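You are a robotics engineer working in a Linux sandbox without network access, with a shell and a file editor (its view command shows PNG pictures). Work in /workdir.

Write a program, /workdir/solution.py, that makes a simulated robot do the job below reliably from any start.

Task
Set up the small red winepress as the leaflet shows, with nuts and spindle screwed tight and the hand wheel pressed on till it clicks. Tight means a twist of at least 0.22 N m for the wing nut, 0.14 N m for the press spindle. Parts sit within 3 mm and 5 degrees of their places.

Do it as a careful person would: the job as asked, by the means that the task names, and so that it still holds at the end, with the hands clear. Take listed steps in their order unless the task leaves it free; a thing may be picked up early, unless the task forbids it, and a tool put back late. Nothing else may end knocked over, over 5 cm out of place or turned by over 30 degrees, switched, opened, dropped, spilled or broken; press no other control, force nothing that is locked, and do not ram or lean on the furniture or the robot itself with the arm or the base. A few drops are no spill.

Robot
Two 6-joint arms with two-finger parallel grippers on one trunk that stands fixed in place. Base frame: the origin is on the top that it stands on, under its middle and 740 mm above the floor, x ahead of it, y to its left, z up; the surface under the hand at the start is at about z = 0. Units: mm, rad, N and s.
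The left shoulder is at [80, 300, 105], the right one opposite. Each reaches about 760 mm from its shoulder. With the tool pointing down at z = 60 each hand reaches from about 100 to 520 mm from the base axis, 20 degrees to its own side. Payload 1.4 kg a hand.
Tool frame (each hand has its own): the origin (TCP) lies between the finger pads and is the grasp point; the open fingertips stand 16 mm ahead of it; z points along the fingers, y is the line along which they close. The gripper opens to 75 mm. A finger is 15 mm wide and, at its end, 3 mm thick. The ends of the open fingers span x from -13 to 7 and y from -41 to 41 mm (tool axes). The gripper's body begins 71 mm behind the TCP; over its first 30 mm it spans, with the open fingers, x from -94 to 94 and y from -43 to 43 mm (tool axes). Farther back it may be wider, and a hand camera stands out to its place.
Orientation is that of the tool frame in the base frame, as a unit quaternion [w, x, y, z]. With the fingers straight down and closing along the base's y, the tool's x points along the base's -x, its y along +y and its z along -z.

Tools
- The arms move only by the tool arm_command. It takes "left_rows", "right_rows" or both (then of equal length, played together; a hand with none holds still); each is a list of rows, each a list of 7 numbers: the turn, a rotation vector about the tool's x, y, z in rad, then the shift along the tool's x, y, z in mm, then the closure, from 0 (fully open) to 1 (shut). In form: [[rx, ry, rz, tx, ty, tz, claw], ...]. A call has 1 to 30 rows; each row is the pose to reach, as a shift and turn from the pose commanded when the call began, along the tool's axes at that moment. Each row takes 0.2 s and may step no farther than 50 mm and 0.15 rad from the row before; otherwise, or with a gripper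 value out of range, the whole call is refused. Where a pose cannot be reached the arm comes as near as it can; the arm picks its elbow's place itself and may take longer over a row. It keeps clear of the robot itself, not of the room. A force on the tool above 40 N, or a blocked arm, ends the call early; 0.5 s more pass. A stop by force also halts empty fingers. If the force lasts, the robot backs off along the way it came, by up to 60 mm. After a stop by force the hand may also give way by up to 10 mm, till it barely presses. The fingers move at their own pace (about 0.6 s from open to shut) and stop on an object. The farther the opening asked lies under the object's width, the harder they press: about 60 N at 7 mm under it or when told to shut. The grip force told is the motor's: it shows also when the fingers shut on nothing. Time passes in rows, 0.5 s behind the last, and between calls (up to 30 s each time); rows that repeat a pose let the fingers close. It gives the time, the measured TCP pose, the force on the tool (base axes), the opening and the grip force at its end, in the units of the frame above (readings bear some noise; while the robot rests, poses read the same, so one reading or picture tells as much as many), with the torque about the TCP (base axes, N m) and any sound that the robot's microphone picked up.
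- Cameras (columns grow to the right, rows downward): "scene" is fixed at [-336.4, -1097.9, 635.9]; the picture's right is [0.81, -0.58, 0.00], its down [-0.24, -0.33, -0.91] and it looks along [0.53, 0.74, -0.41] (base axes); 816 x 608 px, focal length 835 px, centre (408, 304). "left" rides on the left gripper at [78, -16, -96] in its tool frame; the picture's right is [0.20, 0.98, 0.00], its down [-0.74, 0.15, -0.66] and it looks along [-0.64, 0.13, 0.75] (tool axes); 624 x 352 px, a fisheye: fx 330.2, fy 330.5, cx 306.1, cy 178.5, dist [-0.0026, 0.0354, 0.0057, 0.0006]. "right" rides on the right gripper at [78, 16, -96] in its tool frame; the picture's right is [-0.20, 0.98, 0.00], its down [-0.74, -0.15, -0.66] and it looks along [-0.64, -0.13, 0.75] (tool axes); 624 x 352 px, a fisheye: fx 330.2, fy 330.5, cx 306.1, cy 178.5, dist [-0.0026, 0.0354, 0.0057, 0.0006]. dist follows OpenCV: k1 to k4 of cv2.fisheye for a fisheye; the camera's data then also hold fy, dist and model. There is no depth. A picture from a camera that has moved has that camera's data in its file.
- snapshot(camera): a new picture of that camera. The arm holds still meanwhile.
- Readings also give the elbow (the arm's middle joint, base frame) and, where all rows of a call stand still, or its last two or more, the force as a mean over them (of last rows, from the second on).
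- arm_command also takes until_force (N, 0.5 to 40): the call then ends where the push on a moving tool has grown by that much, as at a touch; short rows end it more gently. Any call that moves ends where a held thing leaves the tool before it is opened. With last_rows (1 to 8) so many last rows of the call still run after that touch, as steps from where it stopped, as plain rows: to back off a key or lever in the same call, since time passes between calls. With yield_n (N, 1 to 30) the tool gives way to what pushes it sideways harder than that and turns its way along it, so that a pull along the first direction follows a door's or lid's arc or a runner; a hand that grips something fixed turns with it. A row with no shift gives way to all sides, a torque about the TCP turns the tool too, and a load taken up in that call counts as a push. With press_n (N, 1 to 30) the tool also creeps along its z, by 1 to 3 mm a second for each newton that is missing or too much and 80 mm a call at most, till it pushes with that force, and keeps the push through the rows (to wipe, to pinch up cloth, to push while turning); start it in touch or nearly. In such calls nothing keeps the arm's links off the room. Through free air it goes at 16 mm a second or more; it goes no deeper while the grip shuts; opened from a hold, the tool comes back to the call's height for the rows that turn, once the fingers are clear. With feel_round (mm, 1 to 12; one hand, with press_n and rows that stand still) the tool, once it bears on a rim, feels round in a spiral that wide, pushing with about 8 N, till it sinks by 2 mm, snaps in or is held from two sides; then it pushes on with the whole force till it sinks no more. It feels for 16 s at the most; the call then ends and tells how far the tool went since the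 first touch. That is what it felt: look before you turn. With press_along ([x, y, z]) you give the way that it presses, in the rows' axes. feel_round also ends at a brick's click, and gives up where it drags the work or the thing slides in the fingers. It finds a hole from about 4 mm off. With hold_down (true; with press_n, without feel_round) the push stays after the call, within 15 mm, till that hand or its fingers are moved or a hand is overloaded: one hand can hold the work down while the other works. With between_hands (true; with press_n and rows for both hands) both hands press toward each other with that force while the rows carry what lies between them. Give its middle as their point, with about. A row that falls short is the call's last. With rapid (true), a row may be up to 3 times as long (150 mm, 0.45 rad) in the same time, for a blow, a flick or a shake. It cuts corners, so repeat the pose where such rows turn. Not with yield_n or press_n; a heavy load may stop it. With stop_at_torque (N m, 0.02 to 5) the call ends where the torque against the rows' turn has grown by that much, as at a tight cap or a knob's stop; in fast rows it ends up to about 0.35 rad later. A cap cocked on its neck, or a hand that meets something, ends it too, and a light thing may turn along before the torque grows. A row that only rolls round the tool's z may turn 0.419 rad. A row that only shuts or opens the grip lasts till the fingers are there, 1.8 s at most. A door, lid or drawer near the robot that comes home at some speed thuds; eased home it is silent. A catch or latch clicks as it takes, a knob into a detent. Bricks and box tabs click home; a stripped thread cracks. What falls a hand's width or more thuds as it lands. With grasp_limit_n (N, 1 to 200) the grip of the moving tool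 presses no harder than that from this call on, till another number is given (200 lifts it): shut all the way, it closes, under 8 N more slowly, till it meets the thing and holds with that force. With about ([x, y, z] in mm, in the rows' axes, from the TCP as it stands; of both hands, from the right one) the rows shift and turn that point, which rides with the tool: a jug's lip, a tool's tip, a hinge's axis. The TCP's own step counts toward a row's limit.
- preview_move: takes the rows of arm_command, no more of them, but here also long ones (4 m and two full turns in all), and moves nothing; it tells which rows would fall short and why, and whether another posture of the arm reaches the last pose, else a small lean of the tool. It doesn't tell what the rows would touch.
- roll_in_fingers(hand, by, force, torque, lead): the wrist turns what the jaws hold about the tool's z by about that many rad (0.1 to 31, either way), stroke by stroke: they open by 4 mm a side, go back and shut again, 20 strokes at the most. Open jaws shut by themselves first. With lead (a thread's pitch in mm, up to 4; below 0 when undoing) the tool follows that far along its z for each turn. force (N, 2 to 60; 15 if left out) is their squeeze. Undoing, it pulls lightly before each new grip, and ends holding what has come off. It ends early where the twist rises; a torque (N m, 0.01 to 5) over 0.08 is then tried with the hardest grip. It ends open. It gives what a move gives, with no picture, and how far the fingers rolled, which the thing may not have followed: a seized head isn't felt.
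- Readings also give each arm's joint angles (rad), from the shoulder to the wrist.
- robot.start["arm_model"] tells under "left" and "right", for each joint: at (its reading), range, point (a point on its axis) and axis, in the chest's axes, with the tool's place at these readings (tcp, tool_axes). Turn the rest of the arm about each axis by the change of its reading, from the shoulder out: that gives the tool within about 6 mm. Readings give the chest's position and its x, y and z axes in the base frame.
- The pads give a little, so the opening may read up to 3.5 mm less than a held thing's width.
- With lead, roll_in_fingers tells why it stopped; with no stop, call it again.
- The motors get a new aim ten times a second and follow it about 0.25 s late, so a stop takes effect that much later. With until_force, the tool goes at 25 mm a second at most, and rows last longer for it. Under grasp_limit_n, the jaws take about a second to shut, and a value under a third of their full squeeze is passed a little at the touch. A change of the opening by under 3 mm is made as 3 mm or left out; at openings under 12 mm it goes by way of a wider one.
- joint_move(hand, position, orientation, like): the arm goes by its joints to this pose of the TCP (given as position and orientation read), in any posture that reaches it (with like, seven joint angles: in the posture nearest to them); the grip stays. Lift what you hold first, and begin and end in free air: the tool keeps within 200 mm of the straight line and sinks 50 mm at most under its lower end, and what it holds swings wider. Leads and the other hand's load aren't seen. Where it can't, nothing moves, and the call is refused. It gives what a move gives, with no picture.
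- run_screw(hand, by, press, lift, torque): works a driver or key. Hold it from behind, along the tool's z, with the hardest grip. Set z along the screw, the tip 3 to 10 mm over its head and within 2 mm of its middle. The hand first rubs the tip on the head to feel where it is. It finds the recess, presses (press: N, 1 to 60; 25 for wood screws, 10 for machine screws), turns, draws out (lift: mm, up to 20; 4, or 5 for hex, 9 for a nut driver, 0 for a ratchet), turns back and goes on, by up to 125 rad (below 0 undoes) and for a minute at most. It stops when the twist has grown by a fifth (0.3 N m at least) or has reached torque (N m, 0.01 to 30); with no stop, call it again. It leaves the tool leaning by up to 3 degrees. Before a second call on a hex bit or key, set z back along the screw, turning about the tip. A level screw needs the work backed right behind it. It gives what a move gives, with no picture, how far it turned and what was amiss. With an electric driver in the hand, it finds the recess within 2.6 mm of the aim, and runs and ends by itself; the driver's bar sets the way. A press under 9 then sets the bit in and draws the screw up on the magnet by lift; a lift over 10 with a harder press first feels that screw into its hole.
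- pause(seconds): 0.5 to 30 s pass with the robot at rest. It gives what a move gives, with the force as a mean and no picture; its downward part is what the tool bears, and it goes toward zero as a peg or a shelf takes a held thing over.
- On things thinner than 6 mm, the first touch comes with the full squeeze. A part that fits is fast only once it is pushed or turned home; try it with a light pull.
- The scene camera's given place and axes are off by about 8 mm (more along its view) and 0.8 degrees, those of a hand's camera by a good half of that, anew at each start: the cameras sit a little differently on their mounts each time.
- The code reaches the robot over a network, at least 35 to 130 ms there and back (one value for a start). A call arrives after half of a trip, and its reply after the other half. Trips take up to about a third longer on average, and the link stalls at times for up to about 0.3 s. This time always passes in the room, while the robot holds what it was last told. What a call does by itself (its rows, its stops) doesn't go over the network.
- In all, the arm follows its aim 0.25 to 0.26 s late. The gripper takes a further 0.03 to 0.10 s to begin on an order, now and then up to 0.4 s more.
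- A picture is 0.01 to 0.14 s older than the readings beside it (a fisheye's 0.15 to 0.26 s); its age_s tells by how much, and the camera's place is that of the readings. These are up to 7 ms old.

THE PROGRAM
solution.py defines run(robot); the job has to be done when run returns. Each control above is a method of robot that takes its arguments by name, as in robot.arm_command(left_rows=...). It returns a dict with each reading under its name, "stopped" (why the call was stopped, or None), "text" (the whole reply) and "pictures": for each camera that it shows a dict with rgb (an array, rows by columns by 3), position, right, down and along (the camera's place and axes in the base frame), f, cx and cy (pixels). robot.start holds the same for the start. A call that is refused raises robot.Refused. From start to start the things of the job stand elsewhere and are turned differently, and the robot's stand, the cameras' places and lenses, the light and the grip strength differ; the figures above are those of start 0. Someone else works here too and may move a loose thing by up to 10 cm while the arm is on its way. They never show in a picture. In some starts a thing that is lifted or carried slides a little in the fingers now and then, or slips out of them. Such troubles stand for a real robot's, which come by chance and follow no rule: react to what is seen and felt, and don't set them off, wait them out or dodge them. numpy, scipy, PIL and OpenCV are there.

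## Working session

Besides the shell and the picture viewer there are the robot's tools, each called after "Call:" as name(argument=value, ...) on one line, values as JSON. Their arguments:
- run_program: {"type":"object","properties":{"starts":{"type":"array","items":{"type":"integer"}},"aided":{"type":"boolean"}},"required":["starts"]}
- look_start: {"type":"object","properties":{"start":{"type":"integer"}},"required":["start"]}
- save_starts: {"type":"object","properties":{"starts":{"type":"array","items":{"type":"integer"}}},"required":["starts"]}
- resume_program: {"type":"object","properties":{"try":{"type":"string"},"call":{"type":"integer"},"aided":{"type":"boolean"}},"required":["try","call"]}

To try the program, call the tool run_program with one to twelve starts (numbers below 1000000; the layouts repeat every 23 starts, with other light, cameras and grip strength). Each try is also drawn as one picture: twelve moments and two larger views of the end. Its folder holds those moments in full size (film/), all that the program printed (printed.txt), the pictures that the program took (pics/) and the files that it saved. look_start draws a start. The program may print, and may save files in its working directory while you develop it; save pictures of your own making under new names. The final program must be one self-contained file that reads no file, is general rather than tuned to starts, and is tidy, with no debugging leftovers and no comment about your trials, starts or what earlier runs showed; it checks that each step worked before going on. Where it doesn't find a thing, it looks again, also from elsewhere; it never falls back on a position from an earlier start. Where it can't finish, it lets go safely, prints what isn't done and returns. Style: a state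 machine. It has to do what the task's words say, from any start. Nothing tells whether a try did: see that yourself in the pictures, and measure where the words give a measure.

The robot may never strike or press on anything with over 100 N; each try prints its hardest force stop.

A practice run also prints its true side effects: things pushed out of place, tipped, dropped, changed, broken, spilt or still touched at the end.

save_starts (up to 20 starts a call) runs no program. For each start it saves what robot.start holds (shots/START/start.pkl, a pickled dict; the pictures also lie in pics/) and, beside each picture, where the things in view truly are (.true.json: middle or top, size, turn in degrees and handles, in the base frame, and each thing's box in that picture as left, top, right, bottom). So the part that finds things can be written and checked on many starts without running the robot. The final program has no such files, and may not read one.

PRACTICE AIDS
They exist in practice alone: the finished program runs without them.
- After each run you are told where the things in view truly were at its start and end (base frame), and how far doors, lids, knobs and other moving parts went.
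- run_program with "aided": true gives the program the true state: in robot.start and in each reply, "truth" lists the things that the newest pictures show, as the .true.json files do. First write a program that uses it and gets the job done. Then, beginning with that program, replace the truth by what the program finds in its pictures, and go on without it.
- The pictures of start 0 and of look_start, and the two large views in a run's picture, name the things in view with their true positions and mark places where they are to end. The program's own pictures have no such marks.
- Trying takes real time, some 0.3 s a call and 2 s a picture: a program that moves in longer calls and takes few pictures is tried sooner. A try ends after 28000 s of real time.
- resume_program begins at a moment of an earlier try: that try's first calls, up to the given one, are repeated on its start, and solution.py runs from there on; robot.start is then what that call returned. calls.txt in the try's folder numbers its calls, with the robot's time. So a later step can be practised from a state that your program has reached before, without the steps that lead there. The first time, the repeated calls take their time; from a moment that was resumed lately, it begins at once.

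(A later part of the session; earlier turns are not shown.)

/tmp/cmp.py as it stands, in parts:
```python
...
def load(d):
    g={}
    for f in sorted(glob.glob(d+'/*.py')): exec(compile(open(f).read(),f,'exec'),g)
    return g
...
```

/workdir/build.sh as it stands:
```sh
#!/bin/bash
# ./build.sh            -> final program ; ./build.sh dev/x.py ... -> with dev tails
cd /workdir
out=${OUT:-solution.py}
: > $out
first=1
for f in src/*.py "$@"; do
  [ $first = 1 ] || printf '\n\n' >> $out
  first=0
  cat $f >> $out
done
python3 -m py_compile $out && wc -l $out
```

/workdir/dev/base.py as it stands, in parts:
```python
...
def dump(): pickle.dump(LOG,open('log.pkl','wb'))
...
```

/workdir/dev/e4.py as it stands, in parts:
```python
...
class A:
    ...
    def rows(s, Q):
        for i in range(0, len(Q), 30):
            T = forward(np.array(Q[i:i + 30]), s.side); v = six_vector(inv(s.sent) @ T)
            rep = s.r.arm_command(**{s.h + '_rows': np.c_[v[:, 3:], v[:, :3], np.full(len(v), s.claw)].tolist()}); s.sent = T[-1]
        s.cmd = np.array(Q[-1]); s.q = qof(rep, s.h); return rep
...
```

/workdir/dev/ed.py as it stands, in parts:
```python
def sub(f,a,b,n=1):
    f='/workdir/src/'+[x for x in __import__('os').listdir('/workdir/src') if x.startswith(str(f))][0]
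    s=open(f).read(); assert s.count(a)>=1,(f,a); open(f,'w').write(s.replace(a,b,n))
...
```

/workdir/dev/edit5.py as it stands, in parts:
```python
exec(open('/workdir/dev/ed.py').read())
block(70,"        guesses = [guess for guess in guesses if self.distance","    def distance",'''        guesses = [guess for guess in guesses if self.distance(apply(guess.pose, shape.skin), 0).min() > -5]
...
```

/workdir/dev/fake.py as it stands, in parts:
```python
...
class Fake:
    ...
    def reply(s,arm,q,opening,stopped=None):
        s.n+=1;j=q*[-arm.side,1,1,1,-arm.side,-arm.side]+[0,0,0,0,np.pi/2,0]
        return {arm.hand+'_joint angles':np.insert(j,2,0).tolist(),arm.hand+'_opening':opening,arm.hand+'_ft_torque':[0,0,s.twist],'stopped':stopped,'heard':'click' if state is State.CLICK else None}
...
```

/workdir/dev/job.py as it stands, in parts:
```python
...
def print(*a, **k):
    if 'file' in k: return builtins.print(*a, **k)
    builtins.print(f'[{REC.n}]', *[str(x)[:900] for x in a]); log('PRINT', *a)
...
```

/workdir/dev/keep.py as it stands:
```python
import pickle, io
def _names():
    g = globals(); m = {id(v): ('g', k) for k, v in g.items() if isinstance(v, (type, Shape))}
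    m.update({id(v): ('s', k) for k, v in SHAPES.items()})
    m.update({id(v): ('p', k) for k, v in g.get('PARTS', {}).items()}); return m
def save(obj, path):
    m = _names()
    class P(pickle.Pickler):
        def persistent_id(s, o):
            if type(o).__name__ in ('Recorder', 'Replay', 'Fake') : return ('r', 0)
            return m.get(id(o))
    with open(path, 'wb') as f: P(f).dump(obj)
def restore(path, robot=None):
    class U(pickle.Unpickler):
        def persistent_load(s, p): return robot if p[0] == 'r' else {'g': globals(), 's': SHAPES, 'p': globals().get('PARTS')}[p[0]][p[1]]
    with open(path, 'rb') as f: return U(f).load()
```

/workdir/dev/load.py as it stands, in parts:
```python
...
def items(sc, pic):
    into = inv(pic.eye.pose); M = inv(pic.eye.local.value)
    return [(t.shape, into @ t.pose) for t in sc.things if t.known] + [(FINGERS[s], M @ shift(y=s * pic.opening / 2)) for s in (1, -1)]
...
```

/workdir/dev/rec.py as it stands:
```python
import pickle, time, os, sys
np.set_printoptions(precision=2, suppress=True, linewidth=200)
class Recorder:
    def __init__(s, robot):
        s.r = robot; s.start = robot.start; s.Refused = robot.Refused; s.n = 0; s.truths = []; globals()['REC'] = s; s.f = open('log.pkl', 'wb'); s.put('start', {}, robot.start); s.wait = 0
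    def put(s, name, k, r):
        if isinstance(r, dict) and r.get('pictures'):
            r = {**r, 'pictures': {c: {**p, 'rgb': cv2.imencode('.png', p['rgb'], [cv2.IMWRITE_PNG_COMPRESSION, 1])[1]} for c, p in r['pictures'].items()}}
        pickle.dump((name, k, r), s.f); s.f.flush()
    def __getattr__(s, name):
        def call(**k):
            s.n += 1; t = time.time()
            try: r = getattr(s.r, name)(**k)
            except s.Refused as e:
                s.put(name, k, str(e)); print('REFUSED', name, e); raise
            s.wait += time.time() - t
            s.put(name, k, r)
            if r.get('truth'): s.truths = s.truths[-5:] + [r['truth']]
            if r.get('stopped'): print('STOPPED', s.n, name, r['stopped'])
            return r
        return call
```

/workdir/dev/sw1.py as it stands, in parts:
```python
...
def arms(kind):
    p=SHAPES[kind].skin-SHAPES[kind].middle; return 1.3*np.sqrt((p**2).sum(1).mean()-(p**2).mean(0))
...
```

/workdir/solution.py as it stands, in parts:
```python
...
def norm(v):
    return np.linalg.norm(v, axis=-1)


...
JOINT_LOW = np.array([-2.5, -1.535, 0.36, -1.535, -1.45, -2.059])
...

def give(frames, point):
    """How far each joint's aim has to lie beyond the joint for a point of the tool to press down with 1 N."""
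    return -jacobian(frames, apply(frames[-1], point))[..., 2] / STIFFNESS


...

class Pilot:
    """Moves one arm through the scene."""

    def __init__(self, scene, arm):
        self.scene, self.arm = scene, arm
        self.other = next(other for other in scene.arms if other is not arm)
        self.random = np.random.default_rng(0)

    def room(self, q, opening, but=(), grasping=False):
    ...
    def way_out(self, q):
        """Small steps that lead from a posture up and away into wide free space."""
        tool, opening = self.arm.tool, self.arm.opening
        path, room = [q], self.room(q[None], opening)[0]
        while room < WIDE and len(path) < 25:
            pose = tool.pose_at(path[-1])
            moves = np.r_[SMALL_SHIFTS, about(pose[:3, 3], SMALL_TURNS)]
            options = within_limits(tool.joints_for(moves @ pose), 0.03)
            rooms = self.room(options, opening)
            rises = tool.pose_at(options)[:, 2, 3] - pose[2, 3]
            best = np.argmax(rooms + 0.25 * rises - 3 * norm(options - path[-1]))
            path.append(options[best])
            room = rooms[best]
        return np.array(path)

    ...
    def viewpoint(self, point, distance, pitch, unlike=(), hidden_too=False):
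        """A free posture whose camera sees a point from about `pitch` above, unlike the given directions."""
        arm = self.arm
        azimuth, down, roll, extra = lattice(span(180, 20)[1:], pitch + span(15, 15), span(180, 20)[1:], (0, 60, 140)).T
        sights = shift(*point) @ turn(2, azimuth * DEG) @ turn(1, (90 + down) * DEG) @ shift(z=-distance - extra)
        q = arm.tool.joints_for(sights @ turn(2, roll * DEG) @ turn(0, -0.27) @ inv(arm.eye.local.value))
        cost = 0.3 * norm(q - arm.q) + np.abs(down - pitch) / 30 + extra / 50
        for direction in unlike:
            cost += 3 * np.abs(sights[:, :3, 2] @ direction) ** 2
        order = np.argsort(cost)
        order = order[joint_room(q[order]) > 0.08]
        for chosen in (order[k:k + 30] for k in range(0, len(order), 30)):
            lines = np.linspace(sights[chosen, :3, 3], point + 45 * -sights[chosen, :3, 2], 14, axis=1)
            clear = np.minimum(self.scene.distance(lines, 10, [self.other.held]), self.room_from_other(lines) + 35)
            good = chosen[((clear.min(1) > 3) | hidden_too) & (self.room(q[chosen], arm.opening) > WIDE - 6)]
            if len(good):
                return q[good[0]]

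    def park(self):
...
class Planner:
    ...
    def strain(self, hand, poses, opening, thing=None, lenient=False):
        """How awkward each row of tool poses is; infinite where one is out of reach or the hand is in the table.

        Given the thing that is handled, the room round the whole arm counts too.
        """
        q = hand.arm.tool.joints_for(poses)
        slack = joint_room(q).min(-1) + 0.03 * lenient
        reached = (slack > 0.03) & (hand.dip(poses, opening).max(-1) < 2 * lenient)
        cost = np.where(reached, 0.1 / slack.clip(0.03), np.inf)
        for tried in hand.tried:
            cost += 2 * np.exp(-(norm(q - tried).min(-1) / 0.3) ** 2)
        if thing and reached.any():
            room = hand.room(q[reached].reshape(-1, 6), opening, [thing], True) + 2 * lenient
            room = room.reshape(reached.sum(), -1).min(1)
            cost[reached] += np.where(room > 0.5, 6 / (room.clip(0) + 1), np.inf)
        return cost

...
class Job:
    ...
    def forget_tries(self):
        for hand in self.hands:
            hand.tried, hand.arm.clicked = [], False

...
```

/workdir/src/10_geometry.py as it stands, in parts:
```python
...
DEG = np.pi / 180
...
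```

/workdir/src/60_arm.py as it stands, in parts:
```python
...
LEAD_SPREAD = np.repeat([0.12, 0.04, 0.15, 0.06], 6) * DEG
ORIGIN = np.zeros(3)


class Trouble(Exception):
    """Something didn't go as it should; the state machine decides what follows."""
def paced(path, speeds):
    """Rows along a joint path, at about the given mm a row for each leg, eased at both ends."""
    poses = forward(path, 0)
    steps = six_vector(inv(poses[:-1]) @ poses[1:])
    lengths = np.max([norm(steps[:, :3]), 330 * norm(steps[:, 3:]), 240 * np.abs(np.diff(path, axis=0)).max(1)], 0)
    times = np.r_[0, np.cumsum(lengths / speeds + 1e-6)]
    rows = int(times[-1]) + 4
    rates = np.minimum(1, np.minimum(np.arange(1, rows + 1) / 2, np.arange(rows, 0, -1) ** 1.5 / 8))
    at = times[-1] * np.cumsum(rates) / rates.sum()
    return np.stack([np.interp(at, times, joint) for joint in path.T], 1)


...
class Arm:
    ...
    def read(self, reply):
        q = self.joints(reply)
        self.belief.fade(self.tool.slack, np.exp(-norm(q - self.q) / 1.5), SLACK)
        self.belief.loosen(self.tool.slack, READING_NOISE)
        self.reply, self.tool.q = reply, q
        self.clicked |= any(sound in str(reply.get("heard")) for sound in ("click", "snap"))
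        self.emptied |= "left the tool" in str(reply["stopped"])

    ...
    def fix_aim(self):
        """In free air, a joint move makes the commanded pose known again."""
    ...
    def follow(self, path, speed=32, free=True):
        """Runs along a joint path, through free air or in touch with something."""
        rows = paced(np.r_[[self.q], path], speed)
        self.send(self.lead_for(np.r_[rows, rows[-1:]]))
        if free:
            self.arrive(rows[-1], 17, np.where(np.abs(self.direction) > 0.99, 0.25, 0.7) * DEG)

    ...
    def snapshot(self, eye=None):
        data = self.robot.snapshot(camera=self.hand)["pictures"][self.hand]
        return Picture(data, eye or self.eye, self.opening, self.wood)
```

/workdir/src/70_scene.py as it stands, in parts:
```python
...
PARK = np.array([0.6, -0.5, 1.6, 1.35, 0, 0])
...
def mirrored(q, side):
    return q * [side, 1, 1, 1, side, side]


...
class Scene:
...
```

View /tmp/m.png

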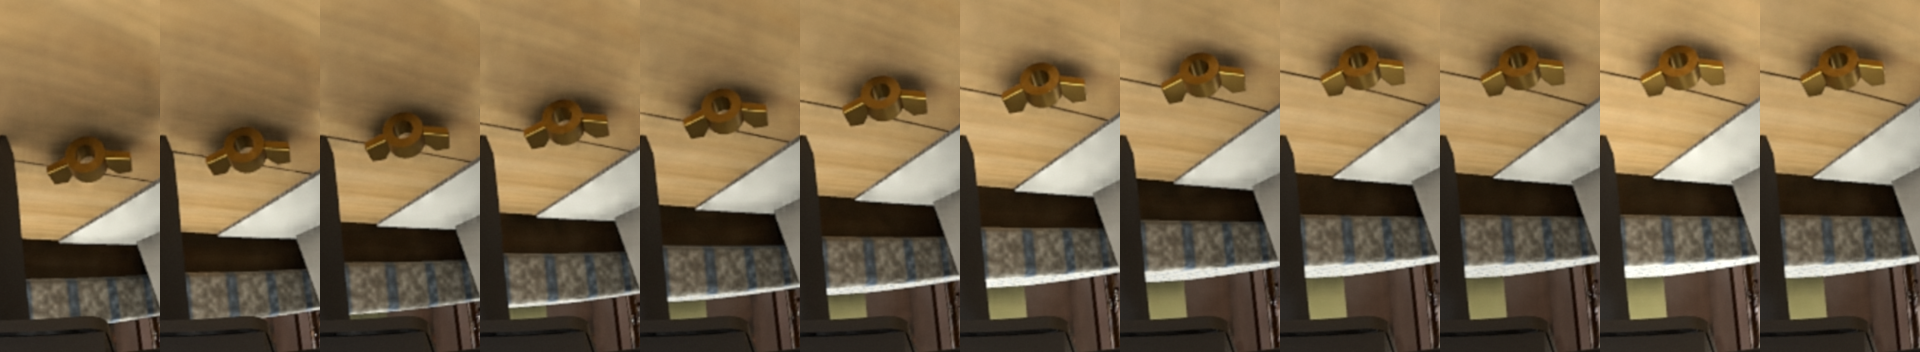

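```bash
cd /workdir && ls runs/*/log.pkl | wc -l; du -sh runs | tail -1; cat > /tmp/f.py <<'E'
exec(open('/workdir/dev/load.py').read())
import os,re
def J(r,h):
    s=1 if h=='left' else -1; q=np.array(r[h+'_joint angles'],float)[[0,1,3,4,5,6]]; return (q-[0,0,0,0,np.pi/2,0])*[-s,1,1,1,-s,-s]
out={}
for f in sorted(glob.glob('runs/02[0-7]_*/log.pkl')):
    run=f.split('/')[1]; rows=[]
    with open(f,'rb') as fh:
        while True:
            try: n,k,r=pickle.load(fh)
            except Exception: break
            rows.append((n,k,{a:b for a,b in r.items() if a not in('pictures','truth','text','arm_model')} if isinstance(r,dict) else None))
    out[run]=rows
    txt=open(f'runs/{run}/printed.txt').read()
    for m in re.finditer(r'\[(\d+)\] (\w+): the (\w+) arm (is held back|stopped short: .*(blocked|out of reach))',txt):
        n,h=int(m[1]),m[3]; off=0
        if n>=len(rows) or rows[0][2]['t']>1: continue
        prev=next(r for _,_,r in rows[n-1::-1] if r and h+'_joint angles' in r)
        r=rows[n][2]
        if r and h+'_joint angles' in r: print(run,n,m[2],h,m[5] or 'held','q3',round(J(prev,h)[2],2),'->',J(r,h),'rows',len(rows[n][1].get(h+'_rows',[])),'F',r[h+'_force'])
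pickle.dump(out,open('/tmp/logs.pkl','wb'))
E
export OMP_NUM_THREADS=1; time python3 /tmp/f.py | cut -c1-170 | tail -50
```

```text
107
37G	runs
021_start10 913 INSERT right held q3 1.68 -> [ 0.99  0.06  1.61  1.35  0.81 -1.64] rows 18 F [0.1, 0.4, 0.4]
021_start10 1099 INSERT right held q3 1.74 -> [ 0.99 -0.16  1.78  1.1   0.8  -1.91] rows 22 F [-0.9, -0.5, -1.4]
021_start10 1266 INSERT right held q3 1.74 -> [ 1.   -0.17  1.81  1.09  0.8  -1.91] rows 25 F [-0.4, 1.4, -1.3]
021_start15 472 INSERT right held q3 2.27 -> [ 0.97  0.18  2.27 -1.17 -0.1   0.05] rows 18 F [0.2, -0.1, 1.3]
021_start15 478 INSERT right held q3 2.15 -> [ 1.22  0.29  2.15 -1.2   0.64 -0.1 ] rows 18 F [0.7, 1.5, 2.5]
021_start15 962 SET_DOWN right out of reach q3 2.41 -> [ 1.45 -0.17  2.43  0.77  0.69  1.49] rows 10 F [-0.4, -0.1, -0.5]
021_start5 719 INSERT left held q3 0.77 -> [-1.02  0.71  0.76  1.17  0.3   0.5 ] rows 18 F [-2.9, 1.6, 1.8]
021_start8 350 INSERT left held q3 0.55 -> [-1.05  0.69  0.7   1.19 -0.1  -0.21] rows 14 F [-1.0, -1.0, 2.5]
021_start8 381 FETCH left held q3 1.24 -> [-1.01  0.57  1.04  0.86  0.01 -0.22] rows 14 F [-0.9, 0.3, 3.2]
022_start6 644 FETCH right out of reach q3 1.26 -> [-1.62 -0.14  2.36  1.24 -0.22  0.55] rows 22 F [1.3, -0.9, 0.2]
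022_start6 648 FETCH right out of reach q3 2.29 -> [-1.51 -0.38  2.42  1.2  -0.12  0.72] rows 10 F [-0.4, -0.8, 0.9]
022_start6 652 FETCH right out of reach q3 2.3 -> [-1.67 -0.01  2.3   1.29 -0.26  0.5 ] rows 10 F [0.0, 1.3, -0.2]
022_start6 656 FETCH right out of reach q3 2.26 -> [-1.66 -0.08  2.34  1.26 -0.25  0.53] rows 6 F [-0.6, -0.4, 0.1]
022_start6 660 FETCH right out of reach q3 2.28 -> [-1.5  -0.38  2.43  1.19 -0.11  0.73] rows 10 F [-0.1, -0.6, -0.2]
022_start6 664 FETCH right out of reach q3 2.26 -> [-1.69  0.02  2.29  1.3  -0.27  0.48] rows 10 F [0.4, 0.0, 0.1]
022_start6 668 FETCH right out of reach q3 2.25 -> [-1.51 -0.37  2.42  1.2  -0.11  0.73] rows 12 F [-0.6, 0.3, 1.2]
022_start6 672 FETCH right out of reach q3 2.27 -> [-1.68  0.01  2.29  1.31 -0.27  0.49] rows 10 F [0.6, -1.3, 0.6]
022_start6 676 FETCH right out of reach q3 2.25 -> [-1.67 -0.06  2.32  1.28 -0.26  0.52] rows 7 F [-0.7, 0.0, 0.2]
022_start6 680 FETCH right out of reach q3 2.22 -> [-1.51 -0.37  2.42  1.2  -0.12  0.72] rows 11 F [-0.9, -1.1, 0.4]
025_start105 595 DRAG left held q3 1.37 -> [ 0.62  0.61  1.38  1.03 -0.05 -1.41] rows 18 F [0.1, -0.8, 2.0]
025_start105 602 DRAG left held q3 1.15 -> [ 0.44  0.7   1.23  1.12 -0.09  0.79] rows 9 F [2.3, 0.0, 7.5]
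025_start105 608 DRAG left held q3 1.08 -> [ 0.56  0.72  1.17  1.15 -0.08 -0.41] rows 9 F [1.4, 1.1, 6.5]
025_start105 614 DRAG left held q3 1.25 -> [ 0.42  0.68  1.29  1.03 -0.28  0.27] rows 10 F [1.5, -0.7, 11.1]
025_start105 620 DRAG left held q3 1.39 -> [ 0.55  0.57  1.42  0.96 -0.22 -0.93] rows 10 F [-0.2, 0.2, 11.3]
025_start107 1456 DRAG left held q3 1.81 -> [0.34 0.26 1.85 1.07 0.03 1.59] rows 11 F [-2.3, -1.6, 18.8]
025_start107 1685 SWEEP right out of reach q3 1.82 -> [ 0.33 -0.53  1.82  1.52  0.91 -1.73] rows 29 F [0.1, -0.2, -0.2]
025_start109 364 FETCH right out of reach q3 0.58 -> [-0.19  1.21  0.33  0.65 -0.22  0.01] rows 28 F [-2.8, 0.6, -0.1]
025_start109 1421 SWEEP left out of reach q3 0.35 -> [-1.04  0.84  0.32  1.39 -0.16 -0.17] rows 20 F [-0.2, 0.2, -0.8]
025_start109 1704 FETCH right held q3 1.62 -> [-0.39  0.66  1.07  0.95  0.09  0.2 ] rows 15 F [-1.5, 1.1, 0.3]
025_start111 353 SEARCH left out of reach q3 0.3 -> [-0.59  0.86  0.29  1.43 -0.16 -0.32] rows 5 F [-0.7, 0.6, 0.2]
025_start111 1773 FINISH left held q3 0.55 -> [ 0.59 -0.55  1.69  1.33 -0.01 -0.01] rows 25 F [0.5, 0.2, 1.3]
025_start112 529 SEARCH right blocked q3 0.91 -> [ 0.47  0.84  0.4   1.31 -0.16  0.36] rows 10 F [-3.9, -1.9, -1.8]
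025_start114 786 FETCH left held q3 1.83 -> [ 0.5   0.02  2.08  1.47  0.39 -1.12] rows 17 F [4.5, -0.3, 22.5]
025_start114 789 FETCH left held q3 2.1 -> [ 0.44  0.01  2.09  1.47  0.33 -1.17] rows 8 F [4.3, 1.6, 23.8]
025_start114 1102 FETCH left out of reach q3 2.65 -> [ 0.11 -1.05  2.65  0.51 -0.    0.  ] rows 9 F [-0.7, 0.5, -1.8]
025_start114 1103 RECOVER left out of reach q3 2.65 -> [ 0.11 -1.05  2.65  0.51 -0.    0.  ] rows 15 F [0.1, -0.1, -0.1]
025_start114 1104 RECOVER left out of reach q3 2.65 -> [ 0.11 -1.05  2.65  0.51 -0.    0.  ] rows 15 F [0.3, 0.8, -0.9]
025_start114 1105 RECOVER left out of reach q3 2.65 -> [ 0.11 -1.05  2.65  0.51 -0.    0.  ] rows 15 F [-0.3, -0.3, -0.7]
025_start114 1338 FETCH right held q3 1.03 -> [ 1.03  0.86  1.03  0.44 -0.95 -0.66] rows 18 F [0.6, 0.5, 3.3]
026_start118 411 FETCH left out of reach q3 0.84 -> [-1.3   1.21  0.24  0.95  0.11  0.06] rows 17 F [-0.4, 1.3, -0.2]
026_start119 428 FETCH right held q3 0.9 -> [ 0.97  0.76  0.89  0.94 -0.43 -0.53] rows 18 F [0.5, -1.5, 6.2]
real	0m41.710s
user	0m15.749s
sys	0m3.923s
```

```bash
cd /workdir && cat > dev/lag.py <<'E'
def run(robot):
    np.set_printoptions(precision=3, suppress=True, linewidth=200)
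    sc = Scene(robot)
    def flow(a, b):
        g = [cv2.cvtColor(p.rgb, cv2.COLOR_RGB2GRAY) for p in (a, b)]
        m = np.zeros_like(g[0]); m[5:110] = 255
        p0 = cv2.goodFeaturesToTrack(g[0], 80, 0.01, 6, mask=m)
        p1, ok, _ = cv2.calcOpticalFlowPyrLK(g[0], g[1], p0, None, winSize=(25, 25), maxLevel=4)
        return np.median((p1 - p0)[ok[:, 0] > 0, 0], 0).round(1)
    for arm in sc.arms[::-1][:ARMS]:
        arm.fix_aim()
        arm.follow(np.linspace(arm.q, mirrored(PARK, arm.side), 20))
        def P(q3): return mirrored(np.array([HEAD[arm.side], 0.72 - 0.49 * (q3 - 0.5), q3, 1.1 - 0.51 * (q3 - 0.5), 0, 0]), arm.side)
        def go(q, speed):
            try: arm.follow(np.linspace(arm.q, q, 30), speed); return ''
            except Trouble as e: arm.fix_aim(); return str(e)[:60]
        go(P(1.3), 32); robot.pause(seconds=1)
        for q3, speed in PLAN:
            t0 = arm.reply['t']; e = go(P(q3), speed); q = arm.q; t1 = arm.reply['t']; a = arm.snapshot(); arm.read(robot.pause(seconds=2.5)); b = arm.snapshot()
            print(arm.hand[0], q3, speed, f'{t1-t0:.1f}s', 'flow', flow(a, b), 'off', ((q - P(q3)) / DEG)[1:4].round(1), 'then', ((arm.q - P(q3)) / DEG)[1:4].round(1), e)
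ARMS = 2; HEAD = {1: 0.9, -1: 0.9}
PLAN = [(0.9, 32), (1.3, 32), (0.7, 32), (1.3, 32), (0.55, 32), (1.3, 32), (0.43, 32), (1.3, 32), (0.55, 8), (1.3, 8)]
E
./build.sh dev/lag.py
```

```text
3072 solution.py
```

Call:
resume_program(try="029_start162", call=1)

```text
start 162: the program ran to its end; ended at 148 s after 88 calls; force stops 0; side effects: none; picture: runs/035_start162/film.png
truly, at the start (base frame, mm): juice beaker middle [139.0, 94.0, 20.0], turned 93.0 degrees; stave ring middle [488.0, 545.0, 11.0], turned -90.0 degrees; oak stave middle [320.0, 591.0, 51.0], turned -109.0 degrees; oak stave middle [305.0, 550.0, 51.0], turned -109.0 degrees; oak stave middle [291.0, 510.0, 51.0], turned -109.0 degrees; oak stave middle [277.0, 469.0, 51.0], turned -109.0 degrees; oak stave middle [374.0, 572.0, 51.0], turned -109.0 degrees; oak stave middle [360.0, 531.0, 51.0], turned -109.0 degrees; oak stave middle [346.0, 491.0, 51.0], turned -109.0 degrees; oak stave middle [332.0, 450.0, 51.0], turned -109.0 degrees; basket hoop middle [539.0, 709.0, 9.0], turned -86.0 degrees; pomace parcel middle [284.0, -93.0, 18.0], turned 60.0 degrees; oak plunger middle [525.0, -130.0, 33.0], turned -93.0 degrees; press yoke middle [120.0, 477.0, 7.0], turned -154.0 degrees; wing nut middle [285.0, 47.0, 9.0], turned -89.0 degrees; wing nut middle [594.0, -29.0, 9.0], turned 130.0 degrees
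truly, at the end (base frame, mm): juice beaker middle [139.0, 94.0, 20.0], turned 93.0 degrees; stave ring middle [488.0, 545.0, 11.0], turned -90.0 degrees; oak stave middle [320.0, 591.0, 51.0], turned -109.0 degrees; oak stave middle [305.0, 550.0, 51.0], turned -109.0 degrees; oak stave middle [291.0, 510.0, 51.0], turned -109.0 degrees; oak stave middle [277.0, 469.0, 51.0], turned -109.0 degrees; oak stave middle [374.0, 572.0, 51.0], turned -109.0 degrees; oak stave middle [360.0, 531.0, 51.0], turned -109.0 degrees; oak stave middle [346.0, 491.0, 51.0], turned -109.0 degrees; oak stave middle [332.0, 450.0, 51.0], turned -109.0 degrees; basket hoop middle [539.0, 709.0, 9.0], turned -86.0 degrees; pomace parcel middle [284.0, -93.0, 18.0], turned 60.0 degrees; oak plunger middle [525.0, -130.0, 33.0], turned -93.0 degrees; press yoke middle [120.0, 477.0, 7.0], turned -154.0 degrees; wing nut middle [285.0, 47.0, 9.0], turned -89.0 degrees; wing nut middle [594.0, -29.0, 9.0], turned 130.0 degrees
r 0.9 32 3.8s flow [ 0.1 -0.4] off [ 0.2  0.1 -0.3] then [ 0.2  0.1 -0.3] 
r 1.3 32 2.0s flow [-0.   0.1] off [-0.1 -0.2  0.2] then [-0.1 -0.2  0.2] 
r 0.7 32 2.5s flow [ 0.  -0.2] off [ 0.6 -0.8 -0.1] then [ 0.6 -0.8 -0.1] 
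r 1.3 32 2.5s flow [ 0.1 -0. ] off [-0.4  0.6 -0.6] then [-0.4  0.7 -0.6] 
r 0.55 32 2.6s flow [ -3.  -14.8] off [-0.   0.9 -0.3] then [-0.   0.6 -0.3] 
r 1.3 32 2.7s flow [ 2.2 16.2] off [ 0.  -1.2  0.6] then [ 0.  -0.7  0.6] 
r 0.43 32 2.9s flow [ -7.9 -21.4] off [-0.5  0.1 -0.7] then [-0.2  0.5  0. ] 
r 1.3 32 2.8s flow [-34.5  -2.1] off [ 0.  -1.   0.6] then [-0.1 -0.5  0.6] 
r 0.55 8 6.1s flow [ 0.2 -0.2] off [-0.3  0.7 -0.4] then [-0.3  0.7 -0.4] 
r 1.3 8 6.1s flow [-0.1  0.1] off [ 0.   0.5 -0.1] then [ 0.   0.5 -0.1] 
l 0.9 32 3.5s flow [-0.1 -0.1] off [ 0.1  0.1 -0.3] then [ 0.1  0.1 -0.3] 
l 1.3 32 2.1s flow [-0.6  0.3] off [ 0.  -0.6  0.2] then [ 0.  -0.6  0.2] 
l 0.7 32 2.5s flow [ 0. -0.] off [-0.5  1.2 -1.1] then [-0.5  1.2 -1.1] 
l 1.3 32 2.4s flow [ 0.  -0.1] off [-0.3  0.1  0.1] then [-0.3  0.1  0.1] 
l 0.55 32 2.8s flow [ 0.1 -0.1] off [-0.   0.3 -0.4] then [-0.   0.2 -0.4] 
l 1.3 32 2.7s flow [-0.  0.] off [-0.3  0.5 -0.5] then [-0.3  0.5 -0.5] 
l 0.43 32 2.8s flow [ 0.1 -0.1] off [-0.2  1.  -0.7] then [-0.2  0.9 -0.7] 
l 1.3 32 2.9s flow [-0. -0.] off [ 0.1 -0.4  0.2] then [ 0.1 -0.3  0.2] 
l 0.55 8 6.1s flow [ 0.  -0.1] off [-0.5  1.3 -1.1] then [-0.5  1.3 -1.1] 
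l 1.3 8 5.9s flow [ 0. -0.] off [-0.1  0.1 -0.1] then [-0.1  0.1 -0.1]
```

```bash
cd /workdir && ./build.sh
```

```text
3048 solution.py
```

```bash
cd /workdir && cat dev/ed.py; python3 - <<'E'
exec(open('/workdir/dev/ed.py').read())
sub(60,'''ORIGIN = np.zeros(3)
''','''ORIGIN = np.zeros(3)
# The elbow's top speed, in rad a row, by its angle: near full stretch the hand trails its readings in a quick move.
ELBOW_ANGLES, ELBOW_SPEEDS = (0.6, 0.75, 1.05), (0.015, 0.04, 0.18)
''')
sub(60,'''    times = np.r_[0, np.cumsum(lengths / speeds + 1e-6)]
''','''    elbow = np.linspace(path[:-1, 2], path[1:, 2], 5)
    least = np.abs(elbow[-1] - elbow[0]) * (1 / np.interp(elbow, ELBOW_ANGLES, ELBOW_SPEEDS)).mean(0)
    times = np.r_[0, np.cumsum(np.maximum(lengths / speeds, least) + 1e-6)]
''')
E
sed -i 's/^PLAN = .*/PLAN = [(0.7, 32), (1.3, 32), (0.6, 32), (1.3, 32), (0.55, 32), (1.3, 32), (0.5, 32), (0.39, 32), (0.55, 32), (0.7, 32), (0.43, 32), (1.3, 32)]/; s/^ARMS = 2/ARMS = 1/' dev/lag.py; ./build.sh dev/lag.py
```

```text
def sub(f,a,b,n=1):
    f='/workdir/src/'+[x for x in __import__('os').listdir('/workdir/src') if x.startswith(str(f))][0]
    s=open(f).read(); assert s.count(a)>=1,(f,a); open(f,'w').write(s.replace(a,b,n))
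def block(f,start,end,new):
    f='/workdir/src/'+[x for x in __import__('os').listdir('/workdir/src') if x.startswith(str(f))][0]
    s=open(f).read(); i=s.index(start); j=s.index(end,i+1) if end else len(s); open(f,'w').write(s[:i]+new+s[j:])
3076 solution.py
```

Call:
resume_program(try="029_start162", call=1)

```text
start 162: the program ran to its end; ended at 95 s after 52 calls; force stops 0; side effects: none; picture: runs/036_start162/film.png
truly, at the start (base frame, mm): juice beaker middle [139.0, 94.0, 20.0], turned 93.0 degrees; stave ring middle [488.0, 545.0, 11.0], turned -90.0 degrees; oak stave middle [320.0, 591.0, 51.0], turned -109.0 degrees; oak stave middle [305.0, 550.0, 51.0], turned -109.0 degrees; oak stave middle [291.0, 510.0, 51.0], turned -109.0 degrees; oak stave middle [277.0, 469.0, 51.0], turned -109.0 degrees; oak stave middle [374.0, 572.0, 51.0], turned -109.0 degrees; oak stave middle [360.0, 531.0, 51.0], turned -109.0 degrees; oak stave middle [346.0, 491.0, 51.0], turned -109.0 degrees; oak stave middle [332.0, 450.0, 51.0], turned -109.0 degrees; basket hoop middle [539.0, 709.0, 9.0], turned -86.0 degrees; pomace parcel middle [284.0, -93.0, 18.0], turned 60.0 degrees; oak plunger middle [525.0, -130.0, 33.0], turned -93.0 degrees; press yoke middle [120.0, 477.0, 7.0], turned -154.0 degrees; wing nut middle [285.0, 47.0, 9.0], turned -89.0 degrees; wing nut middle [594.0, -29.0, 9.0], turned 130.0 degrees
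truly, at the end (base frame, mm): juice beaker middle [139.0, 94.0, 20.0], turned 93.0 degrees; stave ring middle [488.0, 545.0, 11.0], turned -90.0 degrees; oak stave middle [320.0, 591.0, 51.0], turned -109.0 degrees; oak stave middle [305.0, 550.0, 51.0], turned -109.0 degrees; oak stave middle [291.0, 510.0, 51.0], turned -109.0 degrees; oak stave middle [277.0, 469.0, 51.0], turned -109.0 degrees; oak stave middle [374.0, 572.0, 51.0], turned -109.0 degrees; oak stave middle [360.0, 531.0, 51.0], turned -109.0 degrees; oak stave middle [346.0, 491.0, 51.0], turned -109.0 degrees; oak stave middle [332.0, 450.0, 51.0], turned -109.0 degrees; basket hoop middle [539.0, 709.0, 9.0], turned -86.0 degrees; pomace parcel middle [284.0, -93.0, 18.0], turned 60.0 degrees; oak plunger middle [525.0, -130.0, 33.0], turned -93.0 degrees; press yoke middle [120.0, 477.0, 7.0], turned -154.0 degrees; wing nut middle [285.0, 47.0, 9.0], turned -89.0 degrees; wing nut middle [594.0, -29.0, 9.0], turned 130.0 degrees
r 0.7 32 4.4s flow [ 0.1 -0.2] off [ 0.2  0.1 -0.4] then [ 0.2  0.1 -0.4] 
r 1.3 32 2.9s flow [-0.   0.1] off [-0.2 -0.3  0.2] then [-0.3 -0.3  0.2] 
r 0.6 32 3.8s flow [ 0.1 -0.1] off [-0.1  0.3 -0.4] then [-0.1  0.3 -0.4] 
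r 1.3 32 3.6s flow [-0.   0.1] off [ 0.1 -0.6  0.6] then [ 0.1 -0.6  0.6] 
r 0.55 32 4.4s flow [ 0.  -0.2] off [ 0.   0.2 -0.3] then [ 0.   0.1 -0.3] 
r 1.3 32 4.5s flow [-0.1  0.1] off [-0.3  0.2  0.1] then [-0.3  0.2  0.1] 
r 0.5 32 5.1s flow [ 0.1 -0.3] off [ 0.2 -0.2  0. ] then [ 0.2 -0.2  0. ] 
r 0.39 32 3.0s flow [0.2 0.4] off [-0.9  2.9 -0.9] then [-0.9  2.9 -0.9] 
r 0.55 32 3.0s flow [ 0.  -0.1] off [-0.1 -0.1  0.3] then [-0.1 -0.1  0.3] 
r 0.7 32 3.0s flow [-0. -0.] off [-0.3  0.5 -0.1] then [-0.3  0.6 -0.1] 
r 0.43 32 4.8s flow [1.4 6.1] off [0.3 0.3 0.1] then [0.3 0.3 0.1] 
r 1.3 32 6.1s flow [-0.1  0.1] off [ 0.1 -0.5  0.5] then [ 0.1 -0.5  0.5]
```

```bash
cd /workdir && python3 - <<'E'
import pickle,numpy as np,re
L=pickle.load(open('/tmp/logs.pkl','rb'))
for run,rows in L.items():
    if not run.startswith(('021','022','027','023','024')) or len(rows)<600: continue
    ev=[];last={'left':0,'right':0}
    for n,k,r in rows:
        if n!='arm_command' or not r: continue
        h='left' if 'left_rows' in k else 'right'; c=k[h+'_rows'][-1][6]; q3=r[h+'_joint angles'][3]
        if c==1 and last[h]!=1 and q3<0.72: ev.append(f'{h[0]}shut{q3:.2f}/w{r[h+"_opening"]:.0f}')
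        if c<1 and last[h]==1 and q3<0.72: ev.append(f'{h[0]}OPEN{q3:.2f}')
        last[h]=c
    print(run,len(ev),' '.join(ev[:9]))
E
```

```text
021_start10 0 
021_start12 0 
021_start15 2 rOPEN0.38 rOPEN0.64
021_start16 0 
021_start17 0 
021_start2 0 
021_start4 0 
021_start5 0 
021_start8 1 lOPEN0.50
022_start10 0 
022_start11 0 
022_start14 1 rshut0.62/w10
022_start18 0 
022_start19 0 
022_start20 0 
022_start22 0 
022_start5 1 rshut0.69/w25
022_start6 1 rshut0.66/w11
027_start125 0 
027_start126 0 
027_start131 0 
027_start132 0 
027_start133 0 
027_start135 0 
027_start137 1 rOPEN0.33
027_start143 1 rshut0.64/w37
027_start144 0 
```

```bash
cd /workdir && python3 - <<'E'
exec(open('/workdir/dev/ed.py').read())
sub(60,'(0.6, 0.75, 1.05), (0.015, 0.04, 0.18)','(0.62, 0.78, 1.05), (0.011, 0.035, 0.18)')
sub(60,'''def give(frames, point):''','''def stretch(q):
    """How near the elbow is to full stretch, from 0 to 1."""
    return np.interp(q[..., 2], (JOINT_LOW[2], 0.85), (1, 0))


def give(frames, point):''')
sub(75,'''class Pilot:''','''def likeness(courses, postures):
    """To how many of some postures each course of postures comes near."""
    return sum(np.exp(-(norm(courses - q).min(-1) / 0.3) ** 2) for q in postures)


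class Pilot:''')
sub(75,'''        self.random = np.random.default_rng(0)
''','''        self.random, self.viewed = np.random.default_rng(0), []
''')
sub(75,'''            best = np.argmax(rooms + 0.25 * rises - 3 * norm(options - path[-1]))
''','''            efforts = 3 * norm(options - path[-1]) + 10 * (stretch(options) - stretch(path[-1])).clip(0)
            best = np.argmax(rooms + 0.25 * rises - efforts)
''')
sub(75,'''        """A free posture whose camera sees a point from about `pitch` above, unlike the given directions."""''',
'''        """A fresh, free posture whose camera sees a point from about `pitch` above, unlike the given directions."""''')
sub(75,'''        cost = 0.3 * norm(q - arm.q) + np.abs(down - pitch) / 30 + extra / 50
''','''        cost = 0.3 * norm(q - arm.q) + np.abs(down - pitch) / 30 + extra / 50
        cost += 2 * stretch(q) + likeness(q[:, None], self.viewed)
''')
sub(75,'''                return q[good[0]]
''','''                self.viewed.append(q[good[0]])
                return q[good[0]]
''')
sub(80,'''        for tried in hand.tried:
            cost += 2 * np.exp(-(norm(q - tried).min(-1) / 0.3) ** 2)
''','''        cost += 1.5 * stretch(q).max(-1) ** 2 + 2 * likeness(q, hand.tried)
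''')
sub(90,'''hand.tried, hand.arm.clicked = [], False''','''hand.tried, hand.viewed, hand.arm.clicked = [], [], False''')
E
./build.sh; awk 'length>120' solution.py; cat dev/cfg.json; grep -n "START" dev/*.py | head -3; cat dev/dbg.py | cut -c1-220 | head -40
```

```text
3064 solution.py
{"patience": 12, "resume": {}, "drops": {}, "lab": {}, "real": 8000, "labstaves": 4, "labs": {"late": {"yoke": [1], "nut": [1, 2, 4], "spindle": [1, 2], "wheel": [1, 2, 3]}, "early": {"beaker": [1, 2], "ring": [1], "parcel": [1, 2], "stave": [1, 2, 4, 5, 7, 9]}}}dev/dbg.py:36:START = int(os.getcwd().split('start')[-1].split('_')[0])
dev/e6.py:36:    if START in (40, 1): todo = [('beaker', 0, 0), ('ring', 0, 4), ('parcel', 0, 18), ('stave', 0, 22), ('stave', 1, 22), ('stave', 7, 22)]
dev/job.py:4:LAB = CFG.get('lab', {}).get(str(START))
# dev helpers: overlays of every examined picture, checkpoints
def _crop(im, cx, cy, w, h, z, lab='', gain=1.0):
    M = np.float32([[z, 0, -(cx - w / 2) * z + (z - 1) / 2], [0, z, -(cy - h / 2) * z + (z - 1) / 2]])
    o = cv2.warpAffine(im, M, (int(w * z), int(h * z)), flags=cv2.INTER_CUBIC)
    return np.ascontiguousarray((255 * (o / 255.) ** (1 / gain)).astype(np.uint8)[..., ::-1])
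LOGF = None
def log(*a):
    global LOGF
    LOGF = LOGF or open('dev.txt', 'w')
    print(f'[{REC.n}]', *a, file=LOGF, flush=True)
def fmt(T):
    v = six_vector(T) if np.ndim(T) == 2 else T
    return '(' + ' '.join(f'{x:.1f}' for x in v[:3]) + ' | ' + ' '.join(f'{x/DEG:.1f}' for x in v[3:]) + ')'
_snap = Arm.snapshot
def _snapshot(s, eye=None):
    global LAST
    LAST = _snap(s, eye); return LAST
Arm.snapshot = _snapshot
def overlay(sc, pic, name):
    im = _crop(pic.rgb, 312, 176, 624, 352, 2, gain=1.25)
    for sg in sc.sightings([pic], sc.parts(), 2):
        if sg.edges.count:
            for u, v in (sg.edges.uv + .5) * 2 - .5: cv2.rectangle(im, (int(u), int(v)), (int(u) + 1, int(v) + 1), (0, 255, 0), -1)
    cv2.putText(im, f'{REC.n} {name}', (330, 60), 0, .8, (0, 255, 255), 2); os.makedirs('ov', exist_ok=True)
    cv2.imwrite(f'ov/{REC.n:04d}.jpg', im, [cv2.IMWRITE_JPEG_QUALITY, 90])
_exam = Scene.examine
def _examine(s, arm, thing, *a, **k):
    l0, t0 = thing.local.value, arm.pose; r = _exam(s, arm, thing, *a, **k)
    log(f' examine {thing.kind} sup {r:.2f} moved', fmt(inv(l0) @ thing.local.value), 'tool', fmt(inv(t0) @ arm.pose)); overlay(s, LAST, thing.kind); return r
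Scene.examine = _examine
def truth(kind, near):
    for r in reversed(REC.truths):
        L = [t for t in r if kind in t['name'].split()[-1]]
        if L:
            t = min(L, key=lambda t: norm(np.array(t['centre']) - near)); return t['centre'], t['yaw'], t['tilt']
START = int(os.getcwd().split('start')[-1].split('_')[0])
```

```bash
cd /workdir && df -h . | tail -1; export OMP_NUM_THREADS=1 OPENBLAS_NUM_THREADS=1; (python3 dev/fake.py 021_start15 0 0 2>&1 | tail -3 | cut -c1-400); ./build.sh dev/rec.py dev/keep.py dev/dbg.py dev/job.py
```

```text
/dev/vda        252G   45G   37G  56% /
| |be |ri |pa |st |st |st |st |st |st |st |st |ho |pl set_ |yo |yo grip run_ grip run_ grip run_ tigh grip tigh |nu grip run_ grip run_ grip run_ tigh grip tigh |nu set_ sear veri veri swee veri |sp grip run_ grip run_ grip run_ tigh grip tigh |sp clic |wh revi fini
021_start15 left [] calls 445 rows 4042 63s
3277 solution.py
```

Call:
run_program(starts=[162,164,160], aided=true)

```text
start 162: the program ran to its end; ended at 2667 s after 1092 calls; force stops 0; side effects: none; picture: runs/037_start162/film.png
truly, at the start (base frame, mm): juice beaker middle [139.0, 94.0, 20.0], turned 93.0 degrees; stave ring middle [488.0, 545.0, 11.0], turned -90.0 degrees; oak stave middle [320.0, 591.0, 51.0], turned -109.0 degrees; oak stave middle [305.0, 550.0, 51.0], turned -109.0 degrees; oak stave middle [291.0, 510.0, 51.0], turned -109.0 degrees; oak stave middle [277.0, 469.0, 51.0], turned -109.0 degrees; oak stave middle [374.0, 572.0, 51.0], turned -109.0 degrees; oak stave middle [360.0, 531.0, 51.0], turned -109.0 degrees; oak stave middle [346.0, 491.0, 51.0], turned -109.0 degrees; oak stave middle [332.0, 450.0, 51.0], turned -109.0 degrees; basket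 hoop middle [539.0, 709.0, 9.0], turned -86.0 degrees; pomace parcel middle [284.0, -93.0, 18.0], turned 60.0 degrees; oak plunger middle [525.0, -130.0, 33.0], turned -93.0 degrees; press yoke middle [120.0, 477.0, 7.0], turned -154.0 degrees; wing nut middle [285.0, 47.0, 9.0], turned -89.0 degrees; wing nut middle [594.0, -29.0, 9.0], turned 130.0 degrees
truly, at the end (base frame, mm): juice beaker middle [262.0, 149.0, 27.0], turned -3.0 degrees; stave ring middle [353.0, 240.0, 67.0], turned 135.0 degrees; oak stave middle [352.0, 193.0, 101.0], turned -90.0 degrees; oak stave middle [319.0, 207.0, 101.0], turned -135.0 degrees; oak stave middle [400.0, 240.0, 101.0], turned 180.0 degrees; oak stave middle [353.0, 287.0, 101.0], turned -90.0 degrees; oak stave middle [319.0, 274.0, 101.0], turned -45.0 degrees; oak stave middle [305.0, 240.0, 101.0], turned 180.0 degrees; oak stave middle [386.0, 206.0, 101.0], turned -45.0 degrees; basket hoop middle [351.0, 239.0, 141.0], turned -135.0 degrees; pomace parcel middle [353.0, 241.0, 79.0], turned 110.0 degrees; oak plunger middle [353.0, 239.0, 130.0], turned -64.0 degrees; press yoke middle [353.0, 240.0, 173.0], turned -90.0 degrees; wing nut middle [353.0, 150.0, 191.0], turned 150.0 degrees; wing nut middle [353.0, 330.0, 191.0], turned 97.0 degrees; press spindle middle [353.0, 241.0, 203.0], turned 77.0 degrees
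[546] STOPPED 546 arm_command stopped in row 5 (left hand): the torque grew by the amount asked; the commanded pose is now the measured one
[694] STOPPED 694 arm_command stopped in row 17 (right hand): the arm was blocked; the commanded pose is now the measured one
[694] INSERT: the right arm stopped short: stopped in row 17 (right hand): the arm was blocked; the commanded pose is now the measured one
[695] STOPPED 695 arm_command stopped in row 6 (right hand): the arm was blocked; the commanded pose is now the measured one
[695] RECOVER: the right arm stopped short: stopped in row 6 (right hand): the arm was blocked; the commanded pose is now the measured one
[696] STOPPED 696 arm_command stopped in row 5 (right hand): the arm was blocked; the commanded pose is now the measured one
[696] RECOVER: the right arm stopped short: stopped in row 5 (right hand): the arm was blocked; the commanded pose is now the measured one
[697] STOPPED 697 arm_command stopped in row 5 (right hand): the arm was blocked; the commanded pose is now the measured one
[697] RECOVER: the right arm stopped short: stopped in row 5 (right hand): the arm was blocked; the commanded pose is now the measured one
[914] STOPPED 914 arm_command stopped in row 4 (left hand): the torque grew by the amount asked; the commanded pose is now the measured one
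[1043] STOPPED 1043 arm_command stopped in row 4 (left hand): the torque grew by the amount asked; the commanded pose is now the measured one
[1092] left []
[1092] calls 1092 t 2667 real 3503 cpu 466 rss 618

start 164: the program ran to its end; ended at 2578 s after 1020 calls; force stops 2, the hardest at 40 N; side effects: none; picture: runs/037_start164/film.png
truly, at the start (base frame, mm): juice beaker middle [212.0, -437.0, 20.0], turned 162.0 degrees; stave ring middle [484.0, 189.0, 11.0], turned -92.0 degrees; oak stave middle [173.0, 276.0, 51.0], turned -64.0 degrees; oak stave middle [192.0, 238.0, 51.0], turned -64.0 degrees; oak stave middle [211.0, 199.0, 51.0], turned -64.0 degrees; oak stave middle [230.0, 161.0, 51.0], turned -64.0 degrees; oak stave middle [225.0, 302.0, 51.0], turned -64.0 degrees; oak stave middle [244.0, 264.0, 51.0], turned -64.0 degrees; oak stave middle [263.0, 225.0, 51.0], turned -64.0 degrees; oak stave middle [282.0, 187.0, 51.0], turned -64.0 degrees; basket hoop middle [595.0, 333.0, 9.0], turned 173.0 degrees; pomace parcel middle [463.0, -506.0, 18.0], turned 13.0 degrees; oak plunger middle [315.0, -295.0, 33.0], turned 72.0 degrees; press yoke middle [325.0, 79.0, 7.0], turned 6.0 degrees; wing nut middle [561.0, -387.0, 9.0], turned -168.0 degrees; wing nut middle [488.0, -420.0, 9.0], turned -122.0 degrees
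truly, at the end (base frame, mm): juice beaker middle [214.0, -200.0, 27.0], turned -52.0 degrees; stave ring middle [303.0, -110.0, 67.0], turned 179.0 degrees; oak stave middle [303.0, -63.0, 101.0], turned -91.0 degrees; oak stave middle [256.0, -109.0, 101.0], turned 179.0 degrees; oak stave middle [336.0, -144.0, 101.0], turned -45.0 degrees; oak stave middle [336.0, -77.0, 101.0], turned -136.0 degrees; oak stave middle [270.0, -76.0, 101.0], turned -46.0 degrees; oak stave middle [269.0, -143.0, 101.0], turned -136.0 degrees; oak stave middle [302.0, -157.0, 101.0], turned -91.0 degrees; basket hoop middle [303.0, -109.0, 141.0], turned 89.0 degrees; pomace parcel middle [302.0, -109.0, 79.0], turned 79.0 degrees; oak plunger middle [302.0, -112.0, 130.0], turned 149.0 degrees; press yoke middle [303.0, -110.0, 173.0], turned 90.0 degrees; wing nut middle [303.0, -20.0, 191.0], turned 44.0 degrees; wing nut middle [303.0, -200.0, 191.0], turned 149.0 degrees; screw holder middle [343.0, -410.0, 17.0], turned -90.0 degrees
[561] STOPPED 561 arm_command stopped in row 16 (right hand): the torque grew by the amount asked; the commanded pose is now the measured one
[572] FETCH: the right arm is held back
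[573] STOPPED 573 arm_command stopped in row 13 (right hand): the force on the tool passed its limit at 40 N (the readings are from after the stop); the commanded pose is now the measured one
[573] RECOVER: the right arm stopped short: stopped in row 13 (right hand): the force on the tool passed its limit at 40 N (the readings are from after the stop); the commanded pose is now the measured one
[574] STOPPED 574 arm_command stopped in row 24 (right hand): the arm was blocked; the commanded pose is now the measured one
[574] RECOVER: the right arm stopped short: stopped in row 24 (right hand): the arm was blocked; the commanded pose is now the measured one
[611] STOPPED 611 arm_command stopped in row 1 (right hand): the force on the tool passed its limit at 40 N (the readings are from after the stop); the commanded pose is now the measured one
[611] FETCH: the right arm stopped short: stopped in row 1 (right hand): the force on the tool passed its limit at 40 N (the readings are from after the stop); the commanded pose is now the measured one
[838] STOPPED 838 arm_command stopped in row 6 (right hand): the torque grew by the amount asked; the commanded pose is now the measured one
[871] GRIP_THREAD: the right arm is held back
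[877] GRIP_THREAD: the right arm is held back
[883] GRIP_THREAD: the right arm is held back
[889] GRIP_THREAD: the right arm is held back
[974] STOPPED 974 arm_command stopped in row 5 (right hand): the torque grew by the amount asked; the commanded pose is now the measured one
[1020] left []
[1020] calls 1020 t 2578 real 3383 cpu 424 rss 417

start 160: the program ran to its end; ended at 2010 s after 800 calls; force stops 0; side effects: none; picture: runs/037_start160/film.png
truly, at the start (base frame, mm): juice beaker middle [311.0, -428.0, 20.0], turned 78.0 degrees; stave ring middle [462.0, 195.0, 11.0], turned 40.0 degrees; oak stave middle [257.0, 318.0, 51.0], turned -88.0 degrees; oak stave middle [259.0, 275.0, 51.0], turned -88.0 degrees; oak stave middle [260.0, 232.0, 51.0], turned -88.0 degrees; oak stave middle [262.0, 189.0, 51.0], turned -88.0 degrees; oak stave middle [315.0, 320.0, 51.0], turned -88.0 degrees; oak stave middle [317.0, 277.0, 51.0], turned -88.0 degrees; oak stave middle [318.0, 234.0, 51.0], turned -88.0 degrees; oak stave middle [320.0, 191.0, 51.0], turned -88.0 degrees; basket hoop middle [611.0, 366.0, 9.0], turned -100.0 degrees; pomace parcel middle [335.0, -322.0, 18.0], turned 101.0 degrees; oak plunger middle [539.0, -503.0, 33.0], turned -25.0 degrees; press yoke middle [138.0, 97.0, 7.0], turned -127.0 degrees; wing nut middle [468.0, -224.0, 9.0], turned 89.0 degrees; wing nut middle [187.0, -266.0, 9.0], turned 132.0 degrees
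truly, at the end (base frame, mm): juice beaker middle [265.0, -200.0, 27.0], turned 145.0 degrees; stave ring middle [352.0, -110.0, 67.0], turned -45.0 degrees; oak stave middle [257.0, 318.0, 51.0], turned -87.0 degrees; oak stave middle [259.0, 275.0, 51.0], turned -87.0 degrees; oak stave middle [261.0, 232.0, 51.0], turned -88.0 degrees; oak stave middle [386.0, -77.0, 101.0], turned -135.0 degrees; oak stave middle [352.0, -62.0, 101.0], turned -90.0 degrees; oak stave middle [352.0, -157.0, 101.0], turned -90.0 degrees; oak stave middle [386.0, -144.0, 101.0], turned 135.0 degrees; oak stave middle [400.0, -110.0, 101.0], turned 0.0 degrees; basket hoop middle [611.0, 366.0, 9.0], turned -100.0 degrees; pomace parcel middle [353.0, -110.0, 79.0], turned 170.0 degrees; oak plunger middle [539.0, -503.0, 33.0], turned -25.0 degrees; press yoke middle [138.0, 97.0, 7.0], turned -127.0 degrees; wing nut middle [468.0, -224.0, 9.0], turned 89.0 degrees; wing nut middle [187.0, -266.0, 9.0], turned 132.0 degrees
[799] FETCH: the left arm is held back
[800] left ['stave', 'hoop', 'plunger', 'yoke', 'nut', 'spindle', 'wheel']
[800] calls 800 t 2010 real 1892 cpu 438 rss 633
```

```bash
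cd /workdir && ./build.sh
```

```text
3064 solution.py
```

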